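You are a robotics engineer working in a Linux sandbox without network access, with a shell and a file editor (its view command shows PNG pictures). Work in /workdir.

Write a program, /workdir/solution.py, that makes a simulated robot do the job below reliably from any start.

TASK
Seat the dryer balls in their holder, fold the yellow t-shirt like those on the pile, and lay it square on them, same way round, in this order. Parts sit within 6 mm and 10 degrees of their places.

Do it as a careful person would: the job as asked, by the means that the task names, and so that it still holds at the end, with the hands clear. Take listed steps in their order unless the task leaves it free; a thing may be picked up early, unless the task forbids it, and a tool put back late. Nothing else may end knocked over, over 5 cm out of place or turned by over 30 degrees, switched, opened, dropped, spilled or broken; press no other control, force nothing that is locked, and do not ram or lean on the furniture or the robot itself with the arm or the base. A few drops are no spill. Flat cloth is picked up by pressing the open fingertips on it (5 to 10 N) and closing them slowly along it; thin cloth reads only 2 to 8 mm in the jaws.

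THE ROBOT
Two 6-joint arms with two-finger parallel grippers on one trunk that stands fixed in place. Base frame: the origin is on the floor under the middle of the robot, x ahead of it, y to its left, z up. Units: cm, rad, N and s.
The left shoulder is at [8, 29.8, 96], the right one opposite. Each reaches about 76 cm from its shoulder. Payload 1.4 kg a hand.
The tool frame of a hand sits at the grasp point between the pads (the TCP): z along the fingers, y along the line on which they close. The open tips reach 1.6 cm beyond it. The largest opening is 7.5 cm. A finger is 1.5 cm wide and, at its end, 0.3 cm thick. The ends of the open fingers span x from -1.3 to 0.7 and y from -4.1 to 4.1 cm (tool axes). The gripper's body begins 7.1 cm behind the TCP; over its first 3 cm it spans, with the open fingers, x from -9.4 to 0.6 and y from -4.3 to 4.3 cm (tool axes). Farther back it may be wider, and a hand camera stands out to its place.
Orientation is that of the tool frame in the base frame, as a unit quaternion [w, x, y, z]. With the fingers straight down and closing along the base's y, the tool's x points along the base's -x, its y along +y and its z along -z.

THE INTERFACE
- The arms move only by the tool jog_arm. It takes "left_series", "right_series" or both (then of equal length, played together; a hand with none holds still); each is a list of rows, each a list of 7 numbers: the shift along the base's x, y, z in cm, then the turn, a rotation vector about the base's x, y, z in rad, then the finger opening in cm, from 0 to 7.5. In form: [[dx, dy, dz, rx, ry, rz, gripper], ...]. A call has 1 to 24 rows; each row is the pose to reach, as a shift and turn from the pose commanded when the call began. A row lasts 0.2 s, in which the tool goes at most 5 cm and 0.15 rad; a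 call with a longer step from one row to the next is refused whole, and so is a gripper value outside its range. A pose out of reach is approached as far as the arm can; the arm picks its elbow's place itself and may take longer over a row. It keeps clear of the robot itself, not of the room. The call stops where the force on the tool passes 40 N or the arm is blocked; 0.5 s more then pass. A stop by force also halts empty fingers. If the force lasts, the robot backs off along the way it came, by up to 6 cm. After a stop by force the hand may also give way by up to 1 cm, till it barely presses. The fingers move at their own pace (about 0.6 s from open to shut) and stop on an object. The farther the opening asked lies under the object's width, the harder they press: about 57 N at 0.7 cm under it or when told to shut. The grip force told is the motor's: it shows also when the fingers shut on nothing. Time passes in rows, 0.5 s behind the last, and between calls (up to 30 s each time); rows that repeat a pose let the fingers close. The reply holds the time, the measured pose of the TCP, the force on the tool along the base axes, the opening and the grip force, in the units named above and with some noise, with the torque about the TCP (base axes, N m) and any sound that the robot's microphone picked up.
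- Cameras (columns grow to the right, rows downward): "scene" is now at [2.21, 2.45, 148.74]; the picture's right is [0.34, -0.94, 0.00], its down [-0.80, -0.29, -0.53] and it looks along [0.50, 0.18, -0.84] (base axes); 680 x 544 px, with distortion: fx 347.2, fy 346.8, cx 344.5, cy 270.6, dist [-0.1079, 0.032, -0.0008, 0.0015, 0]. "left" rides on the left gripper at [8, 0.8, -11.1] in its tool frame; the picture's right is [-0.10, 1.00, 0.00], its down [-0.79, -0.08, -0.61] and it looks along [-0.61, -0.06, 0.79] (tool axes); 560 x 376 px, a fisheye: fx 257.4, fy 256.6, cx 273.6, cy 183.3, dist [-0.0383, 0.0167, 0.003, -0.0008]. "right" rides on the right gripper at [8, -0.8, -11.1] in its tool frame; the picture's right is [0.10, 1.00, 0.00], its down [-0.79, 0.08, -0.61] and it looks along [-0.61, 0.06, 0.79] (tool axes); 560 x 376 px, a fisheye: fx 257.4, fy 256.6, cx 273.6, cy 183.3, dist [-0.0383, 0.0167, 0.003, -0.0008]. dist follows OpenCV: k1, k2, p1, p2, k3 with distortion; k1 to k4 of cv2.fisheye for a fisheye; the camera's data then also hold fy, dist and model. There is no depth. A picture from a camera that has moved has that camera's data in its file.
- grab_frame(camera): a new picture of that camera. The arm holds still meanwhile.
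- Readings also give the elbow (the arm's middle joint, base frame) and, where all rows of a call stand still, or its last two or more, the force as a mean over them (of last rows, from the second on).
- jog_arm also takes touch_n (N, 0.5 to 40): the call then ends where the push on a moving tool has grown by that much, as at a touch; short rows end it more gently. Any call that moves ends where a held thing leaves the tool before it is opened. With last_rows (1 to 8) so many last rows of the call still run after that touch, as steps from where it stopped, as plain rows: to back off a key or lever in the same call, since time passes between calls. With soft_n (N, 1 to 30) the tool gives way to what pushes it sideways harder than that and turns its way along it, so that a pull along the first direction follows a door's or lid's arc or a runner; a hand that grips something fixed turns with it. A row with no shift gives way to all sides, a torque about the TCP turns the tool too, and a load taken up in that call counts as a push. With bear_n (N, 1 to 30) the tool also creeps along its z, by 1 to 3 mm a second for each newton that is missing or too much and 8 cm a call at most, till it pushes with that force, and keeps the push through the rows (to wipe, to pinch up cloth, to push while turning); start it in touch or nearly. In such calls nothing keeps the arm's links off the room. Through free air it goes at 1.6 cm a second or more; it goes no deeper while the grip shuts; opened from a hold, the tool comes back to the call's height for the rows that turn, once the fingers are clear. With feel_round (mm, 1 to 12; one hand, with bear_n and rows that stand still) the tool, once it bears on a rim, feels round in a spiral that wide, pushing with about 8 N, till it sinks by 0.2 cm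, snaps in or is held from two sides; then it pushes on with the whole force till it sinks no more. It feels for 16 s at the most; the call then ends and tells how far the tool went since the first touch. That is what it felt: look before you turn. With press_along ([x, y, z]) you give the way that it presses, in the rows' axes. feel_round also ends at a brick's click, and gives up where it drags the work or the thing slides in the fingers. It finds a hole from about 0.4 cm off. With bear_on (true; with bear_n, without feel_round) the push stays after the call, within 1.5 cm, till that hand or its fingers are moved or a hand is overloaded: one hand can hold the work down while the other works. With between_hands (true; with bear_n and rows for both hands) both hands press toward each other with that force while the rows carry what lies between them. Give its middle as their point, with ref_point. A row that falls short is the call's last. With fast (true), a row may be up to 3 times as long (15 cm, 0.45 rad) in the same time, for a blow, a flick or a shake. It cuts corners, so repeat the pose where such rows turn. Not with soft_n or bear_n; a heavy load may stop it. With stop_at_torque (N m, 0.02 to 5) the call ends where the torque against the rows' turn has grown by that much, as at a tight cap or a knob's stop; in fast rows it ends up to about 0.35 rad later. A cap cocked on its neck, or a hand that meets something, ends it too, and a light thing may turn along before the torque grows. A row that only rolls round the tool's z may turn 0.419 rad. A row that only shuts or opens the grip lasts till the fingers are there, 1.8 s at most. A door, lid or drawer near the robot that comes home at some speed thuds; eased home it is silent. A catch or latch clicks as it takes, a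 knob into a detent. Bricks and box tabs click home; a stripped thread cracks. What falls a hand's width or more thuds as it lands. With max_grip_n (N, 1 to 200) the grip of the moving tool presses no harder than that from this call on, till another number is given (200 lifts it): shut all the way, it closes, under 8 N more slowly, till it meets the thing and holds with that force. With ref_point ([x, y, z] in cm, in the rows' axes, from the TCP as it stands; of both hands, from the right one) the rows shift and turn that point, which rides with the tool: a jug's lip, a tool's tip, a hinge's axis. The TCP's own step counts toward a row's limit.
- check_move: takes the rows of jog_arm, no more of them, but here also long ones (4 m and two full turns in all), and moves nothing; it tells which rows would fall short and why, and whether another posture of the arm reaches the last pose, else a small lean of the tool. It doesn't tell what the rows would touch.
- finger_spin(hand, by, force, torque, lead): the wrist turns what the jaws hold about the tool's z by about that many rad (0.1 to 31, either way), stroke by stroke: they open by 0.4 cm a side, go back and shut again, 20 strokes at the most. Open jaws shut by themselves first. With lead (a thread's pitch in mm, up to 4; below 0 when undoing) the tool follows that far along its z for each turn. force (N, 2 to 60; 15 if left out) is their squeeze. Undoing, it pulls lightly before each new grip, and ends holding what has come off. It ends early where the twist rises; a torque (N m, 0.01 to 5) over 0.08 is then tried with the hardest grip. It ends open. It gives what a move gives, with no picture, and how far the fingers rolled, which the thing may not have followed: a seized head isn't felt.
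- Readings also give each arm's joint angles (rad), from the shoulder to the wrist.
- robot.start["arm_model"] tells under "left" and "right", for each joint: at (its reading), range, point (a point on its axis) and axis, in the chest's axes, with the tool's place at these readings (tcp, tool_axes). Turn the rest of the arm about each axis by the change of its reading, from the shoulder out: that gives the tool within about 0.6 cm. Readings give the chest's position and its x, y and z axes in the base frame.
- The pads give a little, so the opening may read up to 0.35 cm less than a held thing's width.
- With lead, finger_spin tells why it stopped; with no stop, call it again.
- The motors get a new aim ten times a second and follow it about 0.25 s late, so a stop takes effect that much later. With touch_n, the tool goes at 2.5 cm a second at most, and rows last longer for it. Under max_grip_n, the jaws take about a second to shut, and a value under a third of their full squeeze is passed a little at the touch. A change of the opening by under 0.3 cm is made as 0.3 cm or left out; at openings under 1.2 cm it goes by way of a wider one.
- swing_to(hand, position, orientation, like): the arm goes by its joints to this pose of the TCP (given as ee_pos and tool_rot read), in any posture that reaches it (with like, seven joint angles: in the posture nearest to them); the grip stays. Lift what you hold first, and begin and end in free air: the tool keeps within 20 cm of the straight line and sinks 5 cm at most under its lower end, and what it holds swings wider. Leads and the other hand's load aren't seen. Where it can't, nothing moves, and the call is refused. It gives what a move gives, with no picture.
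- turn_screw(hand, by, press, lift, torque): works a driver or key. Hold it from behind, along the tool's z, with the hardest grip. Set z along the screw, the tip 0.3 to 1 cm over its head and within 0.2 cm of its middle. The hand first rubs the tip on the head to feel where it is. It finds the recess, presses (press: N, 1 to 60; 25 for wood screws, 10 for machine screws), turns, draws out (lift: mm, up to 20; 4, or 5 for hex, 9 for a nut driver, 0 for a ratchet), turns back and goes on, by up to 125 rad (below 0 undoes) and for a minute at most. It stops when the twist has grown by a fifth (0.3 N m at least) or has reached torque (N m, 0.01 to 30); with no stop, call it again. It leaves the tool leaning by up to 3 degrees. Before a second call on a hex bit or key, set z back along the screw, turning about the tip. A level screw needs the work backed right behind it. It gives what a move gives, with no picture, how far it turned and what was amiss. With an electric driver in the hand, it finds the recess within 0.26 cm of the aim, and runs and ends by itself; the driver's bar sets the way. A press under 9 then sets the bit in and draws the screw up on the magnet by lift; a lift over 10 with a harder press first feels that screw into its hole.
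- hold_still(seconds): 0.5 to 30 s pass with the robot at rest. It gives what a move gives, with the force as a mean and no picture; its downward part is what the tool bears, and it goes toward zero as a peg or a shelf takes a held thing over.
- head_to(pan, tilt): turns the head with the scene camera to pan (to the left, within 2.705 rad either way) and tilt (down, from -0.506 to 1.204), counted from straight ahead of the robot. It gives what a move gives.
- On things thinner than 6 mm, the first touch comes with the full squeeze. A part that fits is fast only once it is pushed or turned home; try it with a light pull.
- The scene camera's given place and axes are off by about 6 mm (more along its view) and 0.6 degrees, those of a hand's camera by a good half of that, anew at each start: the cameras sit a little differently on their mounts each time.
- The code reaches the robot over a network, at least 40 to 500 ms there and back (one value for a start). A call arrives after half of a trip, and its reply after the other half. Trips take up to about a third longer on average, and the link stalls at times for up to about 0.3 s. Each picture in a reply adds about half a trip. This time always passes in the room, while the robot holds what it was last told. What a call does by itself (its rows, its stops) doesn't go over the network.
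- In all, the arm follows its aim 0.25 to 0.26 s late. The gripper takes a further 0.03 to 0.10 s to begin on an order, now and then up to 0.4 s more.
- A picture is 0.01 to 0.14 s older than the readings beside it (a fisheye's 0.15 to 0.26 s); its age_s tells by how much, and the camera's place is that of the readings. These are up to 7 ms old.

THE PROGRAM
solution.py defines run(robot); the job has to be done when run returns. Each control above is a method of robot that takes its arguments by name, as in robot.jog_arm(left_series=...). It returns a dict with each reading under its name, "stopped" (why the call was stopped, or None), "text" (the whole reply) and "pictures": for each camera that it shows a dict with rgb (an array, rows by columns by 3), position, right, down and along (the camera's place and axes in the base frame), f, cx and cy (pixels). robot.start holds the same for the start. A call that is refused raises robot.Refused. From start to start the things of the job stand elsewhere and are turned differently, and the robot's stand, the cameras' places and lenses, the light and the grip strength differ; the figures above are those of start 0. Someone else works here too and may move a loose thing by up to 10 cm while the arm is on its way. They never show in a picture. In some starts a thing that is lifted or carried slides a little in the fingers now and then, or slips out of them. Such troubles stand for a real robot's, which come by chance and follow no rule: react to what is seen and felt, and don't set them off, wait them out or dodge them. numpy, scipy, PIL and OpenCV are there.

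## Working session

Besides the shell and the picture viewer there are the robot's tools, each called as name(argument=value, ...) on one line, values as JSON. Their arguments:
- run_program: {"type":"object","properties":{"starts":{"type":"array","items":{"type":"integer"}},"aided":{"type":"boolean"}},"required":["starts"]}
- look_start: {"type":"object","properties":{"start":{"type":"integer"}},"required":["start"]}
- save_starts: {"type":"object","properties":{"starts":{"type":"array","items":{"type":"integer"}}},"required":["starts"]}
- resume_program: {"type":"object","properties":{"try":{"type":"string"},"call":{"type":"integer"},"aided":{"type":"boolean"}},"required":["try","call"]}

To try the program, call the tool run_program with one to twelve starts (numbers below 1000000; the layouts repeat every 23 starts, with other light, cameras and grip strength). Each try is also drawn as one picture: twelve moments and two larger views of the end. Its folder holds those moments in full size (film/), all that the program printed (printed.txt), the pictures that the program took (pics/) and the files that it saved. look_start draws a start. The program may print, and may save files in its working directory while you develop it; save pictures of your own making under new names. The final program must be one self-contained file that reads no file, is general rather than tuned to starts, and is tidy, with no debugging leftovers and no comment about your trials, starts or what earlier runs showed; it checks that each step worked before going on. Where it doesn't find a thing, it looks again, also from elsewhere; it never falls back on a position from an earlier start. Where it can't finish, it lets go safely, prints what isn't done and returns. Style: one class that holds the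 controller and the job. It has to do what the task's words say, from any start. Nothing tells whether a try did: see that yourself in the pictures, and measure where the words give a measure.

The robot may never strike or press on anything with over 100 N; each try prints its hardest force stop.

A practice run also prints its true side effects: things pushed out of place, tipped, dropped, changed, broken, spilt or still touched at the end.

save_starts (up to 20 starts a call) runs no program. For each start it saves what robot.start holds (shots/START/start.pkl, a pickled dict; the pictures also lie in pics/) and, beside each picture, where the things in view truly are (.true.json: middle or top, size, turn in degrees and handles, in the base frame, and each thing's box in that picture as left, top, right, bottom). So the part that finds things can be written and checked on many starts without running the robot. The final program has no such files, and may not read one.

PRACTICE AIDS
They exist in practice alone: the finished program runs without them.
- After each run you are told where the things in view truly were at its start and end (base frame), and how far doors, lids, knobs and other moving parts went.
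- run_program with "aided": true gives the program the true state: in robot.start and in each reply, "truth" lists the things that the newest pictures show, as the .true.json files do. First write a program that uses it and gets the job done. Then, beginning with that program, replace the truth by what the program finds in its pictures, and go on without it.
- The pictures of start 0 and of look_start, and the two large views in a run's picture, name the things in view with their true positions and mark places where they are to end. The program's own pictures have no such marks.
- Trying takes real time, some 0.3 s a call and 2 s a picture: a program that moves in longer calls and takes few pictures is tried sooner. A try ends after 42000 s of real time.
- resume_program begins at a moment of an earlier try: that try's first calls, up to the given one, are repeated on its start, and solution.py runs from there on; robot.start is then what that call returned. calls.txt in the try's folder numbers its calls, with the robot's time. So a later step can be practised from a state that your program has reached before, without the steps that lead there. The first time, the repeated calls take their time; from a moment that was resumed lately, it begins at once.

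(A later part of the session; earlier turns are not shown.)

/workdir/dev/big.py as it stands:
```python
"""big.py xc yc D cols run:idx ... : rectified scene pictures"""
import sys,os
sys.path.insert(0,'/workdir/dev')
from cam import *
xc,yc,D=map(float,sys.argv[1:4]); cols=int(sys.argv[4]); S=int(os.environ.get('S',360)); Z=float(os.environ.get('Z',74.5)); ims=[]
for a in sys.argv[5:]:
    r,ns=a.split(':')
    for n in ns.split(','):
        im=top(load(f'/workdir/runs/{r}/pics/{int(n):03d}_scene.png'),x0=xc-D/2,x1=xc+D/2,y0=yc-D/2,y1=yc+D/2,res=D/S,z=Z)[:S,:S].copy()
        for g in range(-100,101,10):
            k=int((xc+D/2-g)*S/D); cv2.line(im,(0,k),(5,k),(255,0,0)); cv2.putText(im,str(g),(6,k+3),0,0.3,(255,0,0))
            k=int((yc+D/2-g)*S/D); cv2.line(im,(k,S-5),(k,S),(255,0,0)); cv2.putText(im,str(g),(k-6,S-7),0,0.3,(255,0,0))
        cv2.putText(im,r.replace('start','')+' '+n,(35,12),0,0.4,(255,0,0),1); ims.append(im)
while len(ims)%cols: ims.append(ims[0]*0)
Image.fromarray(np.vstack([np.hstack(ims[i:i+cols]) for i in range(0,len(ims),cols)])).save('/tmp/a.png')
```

```bash
cd /workdir && cat src/d_job.py
```

```text
    # ------------------------------------------------------------------ the dryer balls

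    def survey(self):
        """Finds the table, the holder and the pile."""
        self.park(*HANDS, wide=True)
        self.look()
        self.edge = self.edge or self.search(self.find_table, 'the table')
        self.holder = self.search(self.find_holder, 'the ball holder')
        self.pile = self.search(self.find_pile, 'the pile')
        block = placed(grid(1, 0.125) * HOLDER_HALF, self.holder.centre, self.holder.yaw)
        stack = placed(grid(1, 0.25) * (9.5, 8.8), self.pile.centre, self.pile.yaw)
        self.obstacles = np.r_[level(block, SEATED_Z + BALL_RADIUS), level(stack, PILE_TOP)]
        note('SURVEY', self.now['t'], round(time.time() - self.t0), 'edge', self.edge, 'holder', self.holder.centre, self.holder.yaw, self.holder.score, 'pile', self.pile.centre, self.pile.yaw, self.pile.score)  #DBG

    def seat_balls(self):
        """Fills the holder's cups, looking at the table anew before each ball."""
        for _ in range(14):
            self.survey()
            if not self.holder.empty:
                return
            if self.holds_ball('left') or self.fetch_ball():
                self.seat_ball(max(self.holder.empty, key=lambda k: distance('left', self.holder.cups[k])))
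        raise RuntimeError('the balls do not stay in their holder')

    def fetch_ball(self):
        """Takes a loose ball in the left hand, or brings it nearer with the right one."""
        balls = self.search(self.find_loose_balls, 'a loose dryer ball')
        ball = min(balls, key=lambda b: distance('left', b))
        shirt = self.find_shirt(TABLE + 1)
        clutter = np.concatenate([self.obstacles[:, :2], *([] if shirt is None else [shirt.points[::20]]),
                                  *(b[:2] + grid(2, 2) for b in balls if b is not ball)])
        note('BALL', ball, 'of', len(balls), 'cups', self.holder.empty, self.ball_scores, self.ball_rest)  #DBG
        if distance('left', ball) < 56:
            return self.take_ball('left', ball, clutter)
        if self.take_ball('right', ball, clutter):
            spots = vec(self.edge + 22, 0) + grid(14, 2)
            room = norm(spots[:, None] - clutter).min(1)
            cost = np.maximum(distance('left', spots), distance('right', spots)) + 5 * np.maximum(0, 8 - room)
            place = at(spots[cost.argmin()] + self.shift_of('right'), BALL_Z + 0.1)
            rot = self.grip_rot('right', place, azimuth('right', place))
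            self.move({'right': self.travel('right', at(place, 86), rot)})
            self.set_ball_down('right', place, rot)
        return False

    @staticmethod
    def grip_rot(hand, place, yaw):
        rot = within_reach(hand, place - UP, orient(yaw))
        if rot is None:
            raise RuntimeError('a ball or its place is out of reach')
        return rot

    def holds_ball(self, hand):
        return self.aim[hand][2] == BALL_GRIP and self.opening(hand) > BALL_GRIP + 0.2

    def take_ball(self, hand, ball, clutter):
        """Grips the ball, with the fingers clear of the clutter round it, and lifts it."""
        def crowding(yaw):
            fingers = ball[:2] + np.outer([4.1, -4.1], perp(toward(yaw)))
            return 30 * max(0, 2.5 - norm(fingers[:, None] - clutter).min())

        facing = azimuth(hand, ball)
        yaw = min(facing + np.arange(-90, 91, 15), key=lambda y: crowding(y) + 0.2 * abs(y - facing))
        place = ball + at(self.shift_of(hand), 0)
        rot = self.grip_rot(hand, place, yaw)
        self.move({hand: self.travel(hand, place + 11 * UP, rot, 7.5) + [self.pose(hand, place + 5 * UP, rot)]})
        seen = self.ball_in_view(self.look_from(hand), place)
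        if seen is None:
            return False
        if norm(seen - place) < 3:
            self.learn_shift(hand, (seen - ball)[:2])
        tip = seen + rot.apply(BALL_TO_TIP)
        if not self.move({hand: [self.pose(hand, tip + 4 * UP, rot), self.pose(hand, tip, rot, None, 1.5)]}):
            return False
        note('  at ball', hand, self.tip(hand), 'want', tip, 'yaw', yaw - facing, 'tilt', tilt_of(rot), self.now[hand + '_contact_force'])  #DBG
        self.move({hand: [(tip, None, None)] + [(tip + 0.1 * k * UP, None, BALL_GRIP) for k in (1, 0, 1, 0)]
                   + [self.pose(hand, at(tip, 86), rot)]})
        note('  holding', self.opening(hand), self.now[hand + '_grip_force'])  #DBG
        return self.holds_ball(hand)

    def seat_ball(self, index):
        """Takes the ball over a cup, looks from the hand where the holder is, and sets the ball in."""
        cup = self.holder.cups[index] + self.shift_of('left')
        facing = azimuth('left', cup)
        askew = (self.holder.yaw - facing + 90) % 180 - 90
        rot = self.grip_rot('left', at(cup, BALL_Z), facing + askew - np.clip(askew, -35, 35))
        self.move({'left': self.travel('left', at(cup, 86), rot) + [self.pose('left', at(cup, 81), rot)]})
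        seen = self.holder_in_view(self.look_from('left')) if self.holds_ball('left') else None
        if seen is not None:
            self.set_ball_down('left', at(placed(CUPS[index], seen.centre, seen.yaw), SEATED_Z + 0.4), rot)

    def set_ball_down(self, hand, centre, rot):
        tip = centre + rot.apply(BALL_TO_TIP)
        self.move({hand: [self.pose(hand, tip + 3.5 * UP, rot), self.pose(hand, tip, rot, None, 1.2)]}, free=False)
        note('  down', self.tip(hand), 'want', tip, 'tilt', tilt_of(rot), self.now[hand + '_contact_force'], self.opening(hand))  #DBG
        self.move({hand: [(tip + 0.1 * k * UP, None, 6.5) for k in (1, 0, 1)]
                   + [self.pose(hand, at(tip, 86), rot, None, 3)]})

    # ------------------------------------------------------------------ spreading the shirt

    def choose_lane(self):
        """Where the shirt is to lie, collar toward the robot: the y of its middle, the x of its hem."""
        self.hem = np.clip(self.edge + 36.5, 60, max(65, self.edge + 34.5))
        x, y = self.obstacles[:, :2].T
        half = np.interp(self.hem - x, [-8, -2, 10, 16], [0, 17, 17, 23])
        lanes = np.arange(-20, 16.0)
        gaps = (abs(y - lanes[:, None]) - half).min(1)
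        cost = 3 * np.maximum(0, 1.5 - gaps) + 0.3 * np.maximum(0, 5 - gaps) + 0.04 * lanes ** 2
        self.lane = lanes[cost.argmin()]
        note('LANE', self.lane, 'gap', gaps[cost.argmin()], 'hem', self.hem)  #DBG

    def turn_heap(self):
        """Slides the heap into the lane, its sleeve to the left and its collar to the right."""
        goal = vec(self.hem - 20, self.lane)
        for _ in range(3):
            centre = self.shirt.points.mean(0)
            turn = (235 - heading(self.heap_ends()[1] - centre) + 90) % 360 - 90
            note('HEAP', centre, 'turn', turn, 'goal', goal)  #DBG
            if abs(turn) < 25 and norm(centre - goal) < 7:
                return
            hand = min(HANDS, key=lambda h: max(distance(h, centre), distance(h, goal)))
            ends = [at(point + self.shift_of(hand), TABLE + 2.4) for point in (centre, goal)]
            turn = np.clip(1.15 * turn, -190, 190)
            yaw = (azimuth(hand, ends[0]) + azimuth(hand, ends[1]) - turn) / 2
            tilt = max(tilt_of(self.grip_rot(hand, end, y)) for end, y in zip(ends, (yaw, yaw + turn)))
            path = []
            for slid, turned in ((0, 0), (0.3, 0.1), (0.55, 0.35), (0.8, 0.65), (1, 1)):
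                tip = ends[0] + slid * (ends[1] - ends[0])
                path.append(self.pose(hand, tip, leaning(tilt, azimuth(hand, tip)) * orient(yaw + turned * turn)))
            self.move({hand: self.travel(hand, ends[0] + 9 * UP, path[0][1], 7.5) + [(*path[0], 2.5)]})
            self.move({hand: path[1:] + [self.pose(hand, ends[1] + 9 * UP, path[-1][1])]})
            self.park(hand)
            self.look_at_shirt(TABLE + 1)

    def lay_out(self, spots, half, profile, yaws, **options):
        """Lifts the shirt by two spots and lays it down along a profile of (x, z) in the lane."""
        routes = {}
        for hand, spot in zip(HANDS, spots):
            y = self.lane + SIDE[hand] * half
            routes[hand] = [at(spot, TABLE), at(spot, TABLE + 10)] + [vec(x, y, z) for x, z in profile]
        note('LAY', spots, half)  #DBG
        return self.carry(routes, dict(zip(HANDS, yaws)), span=60, speed=4.6, **options)

    def shake_out_heap(self):
        """Lifts the heap by its sleeve and collar, so that it falls open."""
        self.look_at_shirt(TABLE + 1)
        self.turn_heap()
        sleeve, collar = self.heap_ends()
        spots = [self.inside(sleeve, 1.2), collar + 2 * unit(self.shirt.points.mean(0) - collar)]
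        near = self.hem - 32
        far = min(near + 34, 67)
        profile = [(far - 7, 112), (far, 106), (0.44 * near + 0.56 * far, 86), (near, TABLE + 1.5)]
        return self.lay_out(spots, 9.5, profile, (30, 120), width=4)

    def hang_by_sleeves(self, first):
        """Lifts the shirt by both sleeves and lays it down with the hem away from the robot."""
        outline = self.shirt.outline
        if first:
            beside = outline[norm(outline - self.outermost(outline, vec(-1.2, -1))) < 24]
            ends = [self.outermost(outline, vec(-1.2, 1)), self.outermost(beside, vec(0.3, -1))]
        else:
            ends = [self.outermost(outline, vec(-0.3, side)) for side in (1, -1)]
        near = self.hem - 32
        far = min(near + 29, 67)
        profile = [(far - 7, 107), (far, 102), (near + 16, 85), (near, TABLE + 1.3)]
        return self.lay_out([self.inside(end, 1.0) for end in ends], 19.5, profile, (-45, 45))

    def hang_by_hem(self, frame):
        """Lifts the shirt by the corners of its hem and draws it out flat, away from the robot."""
        outline = self.shirt.outline[self.in_frame(frame, self.shirt.outline)[:, 0] < 9]
        spots = [self.inside(self.outermost(outline, toward(frame.yaw + 180 + 45 * side), 0.2), 1.1)
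                 for side in (1, -1)]
        near = max(self.hem - 44, 20)
        profile = [(near + 2, 114), (near, 104 if near < self.edge - 2 else 110),
                   (self.hem - 30, 96), (self.hem - 14, 84), (self.hem - 1, TABLE + 1.3)]
        half = min(norm(spots[0] - spots[1]) / 2 + 0.2, SHIRT_WIDTH / 2 - 0.7)
        return self.lay_out(spots, half, profile, (-75, 75), away={hand: vec(1.5, 0) for hand in HANDS})

    def spread_shirt(self):
        """Brings the shirt from its heap to lying flat in the lane, and returns its frame."""
        last = None
        for _ in range(9):
            self.look_at_shirt()
            frame = self.shirt_frame()
            square_hem = frame.fill > 0.95 and abs(frame.width - SHIRT_WIDTH) < 2
            if square_hem and frame.length > SHIRT_LENGTH - 2.5 and self.shirt.area > 0.92 * SHIRT_AREA:
                if abs(frame.yaw - 180) < 12 and norm(frame.origin - (self.hem, self.lane)) < 6:
                    return frame
                self.hang_by_hem(frame)
            elif self.shirt.area < 0.4 * SHIRT_AREA:
                last = 'heap' if self.shake_out_heap() else None
            elif last == 'sleeves':
                last = 'hem' if self.hang_by_hem(frame) else last
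            else:
                last = 'sleeves' if self.hang_by_sleeves(first=last == 'heap') else last
        raise RuntimeError('the t-shirt does not come to lie flat')

    # ------------------------------------------------------------------ folding the shirt

    def half_outline(self, frame, hand):
        """The outline in the frame, with b counted toward the hand's side."""
        return self.in_frame(frame, self.shirt.outline) * (1, -SIDE[hand])

    def side_edge(self, frame, hand, low, high):
        """How far the shirt reaches toward the hand's side between two distances from the hem."""
        a, b = self.half_outline(frame, hand).T
        return b[(a > low) & (a < high)].max()

    def follow(self, frame, hand, edge):
        """Looks again and moves the frame along with the hem and with the hand's side of the shirt."""
        self.look_at_shirt()
        a, b = self.in_frame(frame, self.shirt.points).T
        slid = np.percentile(a[abs(b) < 6], 0.5) - 0.15, -SIDE[hand] * (self.side_edge(frame, hand, 5, 13) - edge)
        frame.origin = placed(slid, frame.origin, frame.yaw)
        note('  edges', [(a, round(self.side_edge(frame, 'left', a - 1, a + 1), 1), round(self.side_edge(frame, 'right', a - 1, a + 1), 1)) for a in (2, 6, 10, 18, 26, 31)], 'slid', np.array(slid))  #DBG

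    def spot_near(self, frame, hand, point):
        """The (a, b) of a spot to pinch just inside the outline near that point of the hand's side."""
        mirror = (1, -SIDE[hand])
        return self.in_frame(frame, self.inside(placed(point * mirror, frame.origin, frame.yaw), 0.9)) * mirror

    def fold_in(self, frame, hand, route, yaw, roll, **options):
        """Carries a flap along a route of (a, b, height) on the hand's side, rolling the hand over."""
        route = [at(placed((a, -SIDE[hand] * b), frame.origin, frame.yaw), TABLE + z) for a, b, z in route]
        turns = [Rot.from_euler('x', SIDE[hand] * roll * k, degrees=True) for k in (0, 0, 0.33, 0.67, 1)]
        return self.carry({hand: route}, {hand: frame.yaw - 180 + yaw}, turns,
                          away={hand: vec(0, -1.7 * SIDE[hand])}, **options)

    def fold_sleeve(self, frame, hand):
        """Draws the sleeve over the back, which folds that side in."""
        outline = self.half_outline(frame, hand)
        a, b = self.spot_near(frame, hand, self.outermost(outline[outline[:, 0] > 16], vec(0, 1), 0.9))
        end = 2 * FOLD_LINE + 3.7 - b
        middle, radius = (b + end) / 2, (b - end) / 2
        arc = [(a, middle + radius * toward(t)[0], 0.8 + 0.95 * radius * toward(t)[1]) for t in (35, 80, 130)]
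        note('SLEEVE', hand, a, b)  #DBG
        self.fold_in(frame, hand, [(a, b, 0), *arc, (a, end, 1.9)], 0, 35, speed=3.2)

    def fold_corner(self, frame, hand):
        """Turns the hem's corner in, as near to the hem as the hand reaches."""
        outline = self.half_outline(frame, hand)
        for low in (-2, 2, 3.5, 5, 6.5, 8):
            near_hem = outline[(outline[:, 0] > low) & (outline[:, 0] < 12)]
            a, b = self.spot_near(frame, hand, self.outermost(near_hem, vec(-0.6, 1), 0.1))
            if distance(hand, placed((a, -SIDE[hand] * b), frame.origin, frame.yaw) + self.shift_of(hand)) < 63:
                break
        note('CORNER', hand, a, b)  #DBG
        route = [(a, b, 0), (a, b - 1, 2.8), (a + 1.5, 8.5, 4.2), (a + 1.2, 5.5, 3.4), (a + 1, 3.8, 1.5)]
        self.fold_in(frame, hand, route, -45 * SIDE[hand], 40, width=3, speed=2.5)

    def fold_sides(self, frame):
        """Folds both sides in, so that a straight strip is left."""
        for hand, other in (HANDS, HANDS[::-1]):
            anchor = self.side_edge(frame, other, 5, 13)
            for _ in range(5):
                if self.side_edge(frame, hand, 18, 32) > FOLD_LINE + 4:
                    self.fold_sleeve(frame, hand)
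                elif self.side_edge(frame, hand, 0, 8) > FOLD_LINE + 1.1:
                    self.fold_corner(frame, hand)
                else:
                    break
                self.follow(frame, other, anchor)

    def fold_in_half(self, frame):
        """Draws the strip nearer by its shoulders and lays these over on the hem."""
        outline = self.in_frame(frame, self.shirt.outline)
        length = outline[:, 0].max() - 0.2
        top, bottom = outline[outline[:, 0] > length - 5], outline[abs(outline[:, 0] - 8) < 5]
        first, last = ((part[:, 1].min() + part[:, 1].max()) / 2 for part in (top, bottom))
        pull = max(0, frame.origin[0] - max(np.clip(self.pile.centre[0], 57, 61), self.edge + 22))
        routes = {}
        for hand in HANDS:
            b = -6.7 * SIDE[hand]
            start = top[abs(top[:, 1] - first - b) < 1, 0].max() - 1
            end = pull + length - start - 1
            middle, radius = (start + pull + end) / 2, (start + pull - end) / 2
            route = [(start, b + first, 0), (start + min(pull, 1), b + first, 4), (start + pull - 2.2, b + first, 8)]
            route += [(middle + radius * toward(t)[0], b + last, 0.8 + 0.85 * radius * toward(t)[1])
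                      for t in (60, 90, 120, 150)] + [(end, b + last, 2.6)]
            routes[hand] = [at(placed(point[:2], frame.origin, frame.yaw), TABLE + point[2]) for point in route]
        note('HALF', length, 'pull', pull, first, last)  #DBG
        self.carry(routes, {'left': -80, 'right': 80}, lean=25, speed=3.5, away={hand: vec(2, 0) for hand in HANDS})

    def fold_shirt(self):
        self.choose_lane()
        self.park(*HANDS)
        frame = self.spread_shirt()
        self.fold_sides(frame)
        for _ in range(3):
            self.fold_in_half(frame)
            self.look_at_shirt(TABLE + 1.2)
            if self.packet_frame(0).length < 26:
                return
        raise RuntimeError('the t-shirt does not fold in half')

    # ------------------------------------------------------------------ the pile

    def drag_onto_pile(self, packet):
        """Lifts the folded shirt by a corner of its fold and draws it onto the pile."""
        pile = self.pile
        spot = self.inside(placed((-packet.length / 2, -packet.width / 2), packet.origin, packet.yaw), 1.1)
        goal = placed(self.in_frame(packet, spot), pile.centre, pile.yaw)
        back, first, turn = unit(pile.centre - goal), heading(spot - packet.origin), wrap(pile.yaw - packet.yaw)
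        points, headings, gone = towing_path(
            spot, first, goal + 11 * back, first + turn,
            lambda p: (distance('right', p) < 73) & (p[:, 0] < self.edge + TABLE_DEPTH - 7))
        points[:, 0] = np.minimum(points[:, 0], self.edge + TABLE_DEPTH - 5)
        route = [at(spot, TABLE), *level(points, TABLE + np.interp(gone, [0, 6, 14], [8, 14, 18]))]
        route += [at(goal + k * back, PILE_TOP + z) for k, z in ((7.5, 10), (4.5, 6), (2, 3), (0, 1.6))]
        turns = [about_z(angle - first) for angle in (first, *headings)] + [about_z(turn)] * 4
        shape = self.shirt_edge(packet)

        def watch():
            self.look()
            seen = self.fit_pose(lambda centres, yaw: np.nanmean(self.contrast(
                self.scene, 'yellow', centres, yaw, *shape, PILE_TOP + 1.2, 0.7), 1),
                pile.centre + 2 * back, pile.yaw, 4.4, 20)
            note('  watch', seen.centre - pile.centre, wrap(seen.yaw - pile.yaw), seen.score, 'back', back)  #DBG
            return at(np.clip(pile.centre + 2 * back - seen.centre, -2.5, 2.5) * (seen.score > 0.4), 0)

        note('DRAG', spot, goal, 'turn', turn)  #DBG
        return self.carry({'right': route}, {'right': wrap(first + 90)}, turns, width=4, speed=2.5, watch=watch)

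    def stack_shirt(self):
        for _ in range(3):
            self.survey()
            self.shirt = self.search(lambda: self.find_shirt(TABLE + 1.2), 'the folded t-shirt')
            if self.drag_onto_pile(self.packet_frame(0)):
                break
        self.park(*HANDS, wide=True)
        self.look_at_shirt(PILE_TOP + 1.2)
        packet = self.packet_frame(self.pile.yaw)
        note('RESULT', placed(packet.origin - self.pile.centre, 0, -self.pile.yaw), packet.yaw - self.pile.yaw, packet.length, packet.width)  #DBG

    # ------------------------------------------------------------------ the whole job

    def let_go(self):
        """Sets down what the hands still hold and takes them away."""
        for hand in HANDS:
            if self.holds_ball(hand):
                place = vec(self.edge + 8, 15 * SIDE[hand], BALL_Z + 0.1)
                rot = orient(azimuth(hand, place))
                self.move({hand: self.travel(hand, at(place, 86), rot)})
                self.set_ball_down(hand, place, rot)
        self.move({hand: [(None, None, 6.5)] * 3 for hand in HANDS})
        self.park(*HANDS, wide=True)

    def run(self):
        steps = [('seat the dryer balls', self.seat_balls), ('fold the t-shirt', self.fold_shirt),
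                 ('lay it on the pile', self.stack_shirt)]
        self.now = self.robot.head_to(pan=0.0, tilt=HEAD_TILT)
        steps = trial(self, steps)  #DBG
        for done, (_, step) in enumerate(steps):
            try:
                step()
            except (RuntimeError, self.robot.Refused) as trouble:
                self.let_go()
                print(f'Not done: {", ".join(name for name, _ in steps[done:])}; {trouble}.')
                note('FAILED', trouble)  #DBG
                return
        print('Done.')


def trial(job, steps): return steps  #DBG
def run(robot):
    LaundryJob(robot).run()
```

```bash
cd /workdir && cat dev/log.sh; cat dev/sheet.py | head -60; for s in 237 249; do echo ==== $s; grep -n -E 'HALF|stance|refused|NO STANCE|closed|carried|STOPPED|SLEEVE|CORNER|LAY|FAILED|edges' runs/025_start$s/log.txt | cut -c1-260 | tail -42; done
```

```text
#!/bin/bash
# log.sh run pattern
for d in /workdir/runs/$1*; do echo "== $(basename $d)"; sed 's/np.float64//g; s/array//g; s/  */ /g' $d/log.txt | grep -E "$2" | cut -c1-${W:-170}; done
"""sheet.py xc yc D cols run[:first] ... : all scene pictures of these runs"""
import sys,glob,os,subprocess
args=[]
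for a in sys.argv[5:]:
    r,*f=a.split(':'); r=os.path.basename(glob.glob(f'/workdir/runs/{r}*')[0]) if '_' not in r else r
    ns=[int(os.path.basename(p)[:3]) for p in sorted(glob.glob(f'/workdir/runs/{r}/pics/*_scene.png'))]
    if f: ns=eval('ns['+f[0].replace('..',':')+']')
    if ns: args.append(r+':'+','.join(map(str,ns)))
subprocess.run(['python3','/workdir/dev/big.py']+sys.argv[1:5]+args)
==== 237
71:SLEEVE left 30.15 18.0
72:  stance [(0, 0, 31)] gap 99 cost 0.0
75:  closed left 180.8 [31.  16.3 74.2] [-0.2, 0.0, 8.1] 0.4
76:  carried True 183.2 [(array([31.,  2., 76.]), 0.38, [-1.6, 3.2, 0.2])]
78:  edges [(2, np.float64(12.6), np.float64(14.2)), (6, np.float64(12.2), np.float64(14.4)), (10, np.float64(12.0), np.float64(14.2)), (18, np.float64(11.0), np.float64(14.4)), (26, np.float64(10.6), np.float64(20.4)), (31, np.float64(10.6), np.float64(21.8))
79:CORNER left 0.95 11.8
80:  stance [(-45, 28, 44)] gap 99 cost 19.6
83:  closed left 197.2 [60.8 10.4 75. ] [1.0, -0.2, 4.0] 0.34
84:  carried True 199.4 [(array([59.6,  2.9, 75.9]), 0.32, [2.2, -2.3, -0.2])]
86:  edges [(2, np.float64(8.0), np.float64(14.4)), (6, np.float64(8.8), np.float64(14.4)), (10, np.float64(9.2), np.float64(14.4)), (18, np.float64(10.2), np.float64(14.4)), (26, np.float64(10.4), np.float64(20.0)), (31, np.float64(10.8), np.float64(21.8))] s
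87:SLEEVE right 30.15 20.8
88:  stance [(0, 0, 29)] gap 99 cost 0.0
91:  closed right 213.2 [ 32.9 -20.7  74.1] [-0.7, 0.4, 10.0] 0.25
92:  carried True 216.6 [(array([32.8, -1. , 75.8]), 0.25, [-1.7, -2.1, 1.7])]
94:  edges [(2, np.float64(8.0), np.float64(12.6)), (6, np.float64(8.8), np.float64(12.0)), (10, np.float64(9.4), np.float64(11.6)), (18, np.float64(10.2), np.float64(10.8)), (26, np.float64(10.6), np.float64(10.4)), (31, np.float64(10.6), np.float64(10.2))] s
95:CORNER right 1.55 11.6
96:  stance [(45, 28, 44)] gap 99 cost 19.6
99:  closed right 231.8 [ 61.3 -11.4  74.6] [1.4, 0.2, 1.0] 0.23
100:  carried True 234.1 [(array([60. , -3.4, 75.5]), 0.22, [0.4, 0.8, -0.1])]
102:  edges [(2, np.float64(8.4), np.float64(8.6)), (6, np.float64(8.8), np.float64(9.4)), (10, np.float64(9.4), np.float64(10.0)), (18, np.float64(9.8), np.float64(10.8)), (26, np.float64(9.8), np.float64(11.2)), (31, np.float64(9.8), np.float64(11.2))] slid 
103:HALF 38.35 pull 5.75 0.5 0.5
104:   refused, gap 17.1 cost 4.2
105:   refused, gap 18.8 cost 9.8
106:   refused, gap 20.23 cost 14.7
107:   refused, gap 21.91 cost 20.3
108:   refused, gap 23.31 cost 25.2
109:  NO STANCE {'left': array([[25.9,  6. , 82. ],
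130:HALF 38.55 pull 5.75 0.6 0.5
131:   refused, gap 17.1 cost 4.2
132:   refused, gap 18.8 cost 9.8
133:   refused, gap 20.23 cost 14.7
134:   refused, gap 21.91 cost 20.3
135:   refused, gap 23.31 cost 25.2
136:  NO STANCE {'left': array([[25.7,  5.9, 82. ],
157:HALF 38.55 pull 5.75 0.5 0.5
158:   refused, gap 17.1 cost 4.2
159:   refused, gap 18.8 cost 9.8
160:   refused, gap 20.23 cost 14.7
161:   refused, gap 21.91 cost 20.3
162:   refused, gap 23.31 cost 25.2
163:  NO STANCE {'left': array([[25.7,  6. , 82. ],
184:FAILED the t-shirt does not fold in half
==== 249
48:  stance [(-45, 0, 0), (45, 0, 0)] gap 28.77 cost 0.0
53:  closed left 134.9 [31.6 10.4 74.2] [-0.3, -0.6, 7.4] 0.29
54:  closed right 134.9 [ 52.4 -19.7  74.3] [1.3, 0.6, 3.0] 0.25
55:  carried True 141.3 [(array([33.6, 19.2, 75.1]), 0.25, [1.4, -1.2, -0.3]), (array([ 34. , -19.1,  75.1]), 0.25, [2.2, 1.1, -1.8])]
58:LAY [array([57.6, 14.8]), array([58. , -8.2])] 11.7
59:  stance [(-75, 20, 33), (60, 28, 38)] gap 24.76 cost 48.89
64:  closed left 156.6 [57.2 15.1 74.6] [0.9, 0.4, 3.4] 0.29
65:  closed right 156.6 [57.4 -8.1 74.7] [-0.7, -0.3, 2.8] 0.32
66:  carried True 164.0 [(array([64.2, 12. , 75.6]), 0.29, [-5.0, 0.6, 1.8]), (array([ 63.6, -11.7,  75.1]), 0.32, [-3.4, -1.3, 1.1])]
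69:SLEEVE left 29.15 19.9
70:  stance [(0, 0, 26)] gap 99 cost 0.0
73:  closed left 178.6 [37.4 18.  74.2] [0.5, -0.4, 7.5] 0.29
74:  carried True 181.7 [(array([37.2,  0. , 75.9]), 0.29, [-1.7, 3.6, 0.1])]
76:  edges [(2, np.float64(11.7), np.float64(12.7)), (6, np.float64(11.5), np.float64(14.1)), (10, np.float64(10.9), np.float64(14.3)), (18, np.float64(10.1), np.float64(14.9)), (26, np.float64(9.5), np.float64(17.5)), (31, np.float64(9.5), np.float64(18.7))] 
77:CORNER left 2.15 10.9
78:  stance [(-45, 36, 49)] gap 99 cost 28.86
81:  closed left 197.0 [65.5 10.7 75.1] [-0.6, -0.8, 2.9] 0.18
82:  carried True 199.3 [(array([64.1,  4.2, 76. ]), 0.18, [-1.2, 1.6, 1.9])]
84:  edges [(2, np.float64(8.1), np.float64(12.5)), (6, np.float64(9.1), np.float64(14.1)), (10, np.float64(10.1), np.float64(14.5)), (18, np.float64(10.3), np.float64(14.9)), (26, np.float64(9.9), np.float64(17.3)), (31, np.float64(9.7), np.float64(18.5))] sl
85:SLEEVE right 30.75 17.5
86:  stance [(0, 0, 30)] gap 99 cost 0.0
89:  closed right 214.2 [ 37.3 -17.6  74.2] [-0.5, -0.3, 5.6] 0.29
90:  carried True 216.6 [(array([37.2, -4.1, 75.8]), 0.25, [-2.7, -3.6, 1.0])]
92:  edges [(2, np.float64(8.7), np.float64(12.3)), (6, np.float64(9.3), np.float64(12.1)), (10, np.float64(10.3), np.float64(11.1)), (18, np.float64(10.3), np.float64(10.5)), (26, np.float64(9.9), np.float64(10.1)), (31, np.float64(9.7), np.float64(9.7))] sli
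93:CORNER right 1.95 11.3
94:  stance [(45, 43, 45)] gap 99 cost 30.1
97:  closed right 231.3 [ 66.6 -11.5  75.1] [-1.5, 0.8, 2.9] 0.22
98:  carried True 233.6 [(array([64.8, -4.3, 75.4]), 0.18, [-2.8, -1.7, 0.8])]
100:  edges [(2, np.float64(8.9), np.float64(6.7)), (6, np.float64(9.5), np.float64(9.3)), (10, np.float64(10.1), np.float64(10.5)), (18, np.float64(10.3), np.float64(11.1)), (26, np.float64(9.5), np.float64(10.7)), (31, np.float64(9.1), np.float64(10.1))] sli
101:HALF 38.65 pull 11.85 0.4 0.3
102:  stance [(-80, 28, 28), (80, 28, 30)] gap 17.11 cost 4.2
107:  closed left 251.1 [33.4  5.  75. ] [-0.1, 1.4, 8.2] 0.0
108:  closed right 251.1 [31.7 -9.5 74.3] [-2.5, -3.3, 11.4] 0.0
111:HALF 39.05 pull 11.85 0.3 0.3
112:  stance [(-80, 28, 28), (80, 28, 30)] gap 17.11 cost 4.2
117:  closed left 268.7 [33.6  4.7 75. ] [0.4, 0.8, 5.8] 0.0
118:  closed right 268.7 [31.7 -9.2 74.3] [-1.4, -3.8, 11.8] 0.0
121:HALF 39.25 pull 11.85 0.4 0.3
122:  stance [(-80, 28, 28), (80, 28, 30)] gap 17.09 cost 4.2
127:  closed left 286.5 [33.1  5.  74.9] [-0.7, 1.7, 6.6] 0.0
128:  closed right 286.5 [31.7 -9.5 74.3] [-1.2, -3.1, 10.6] 0.0
131:FAILED the t-shirt does not fold in half
```

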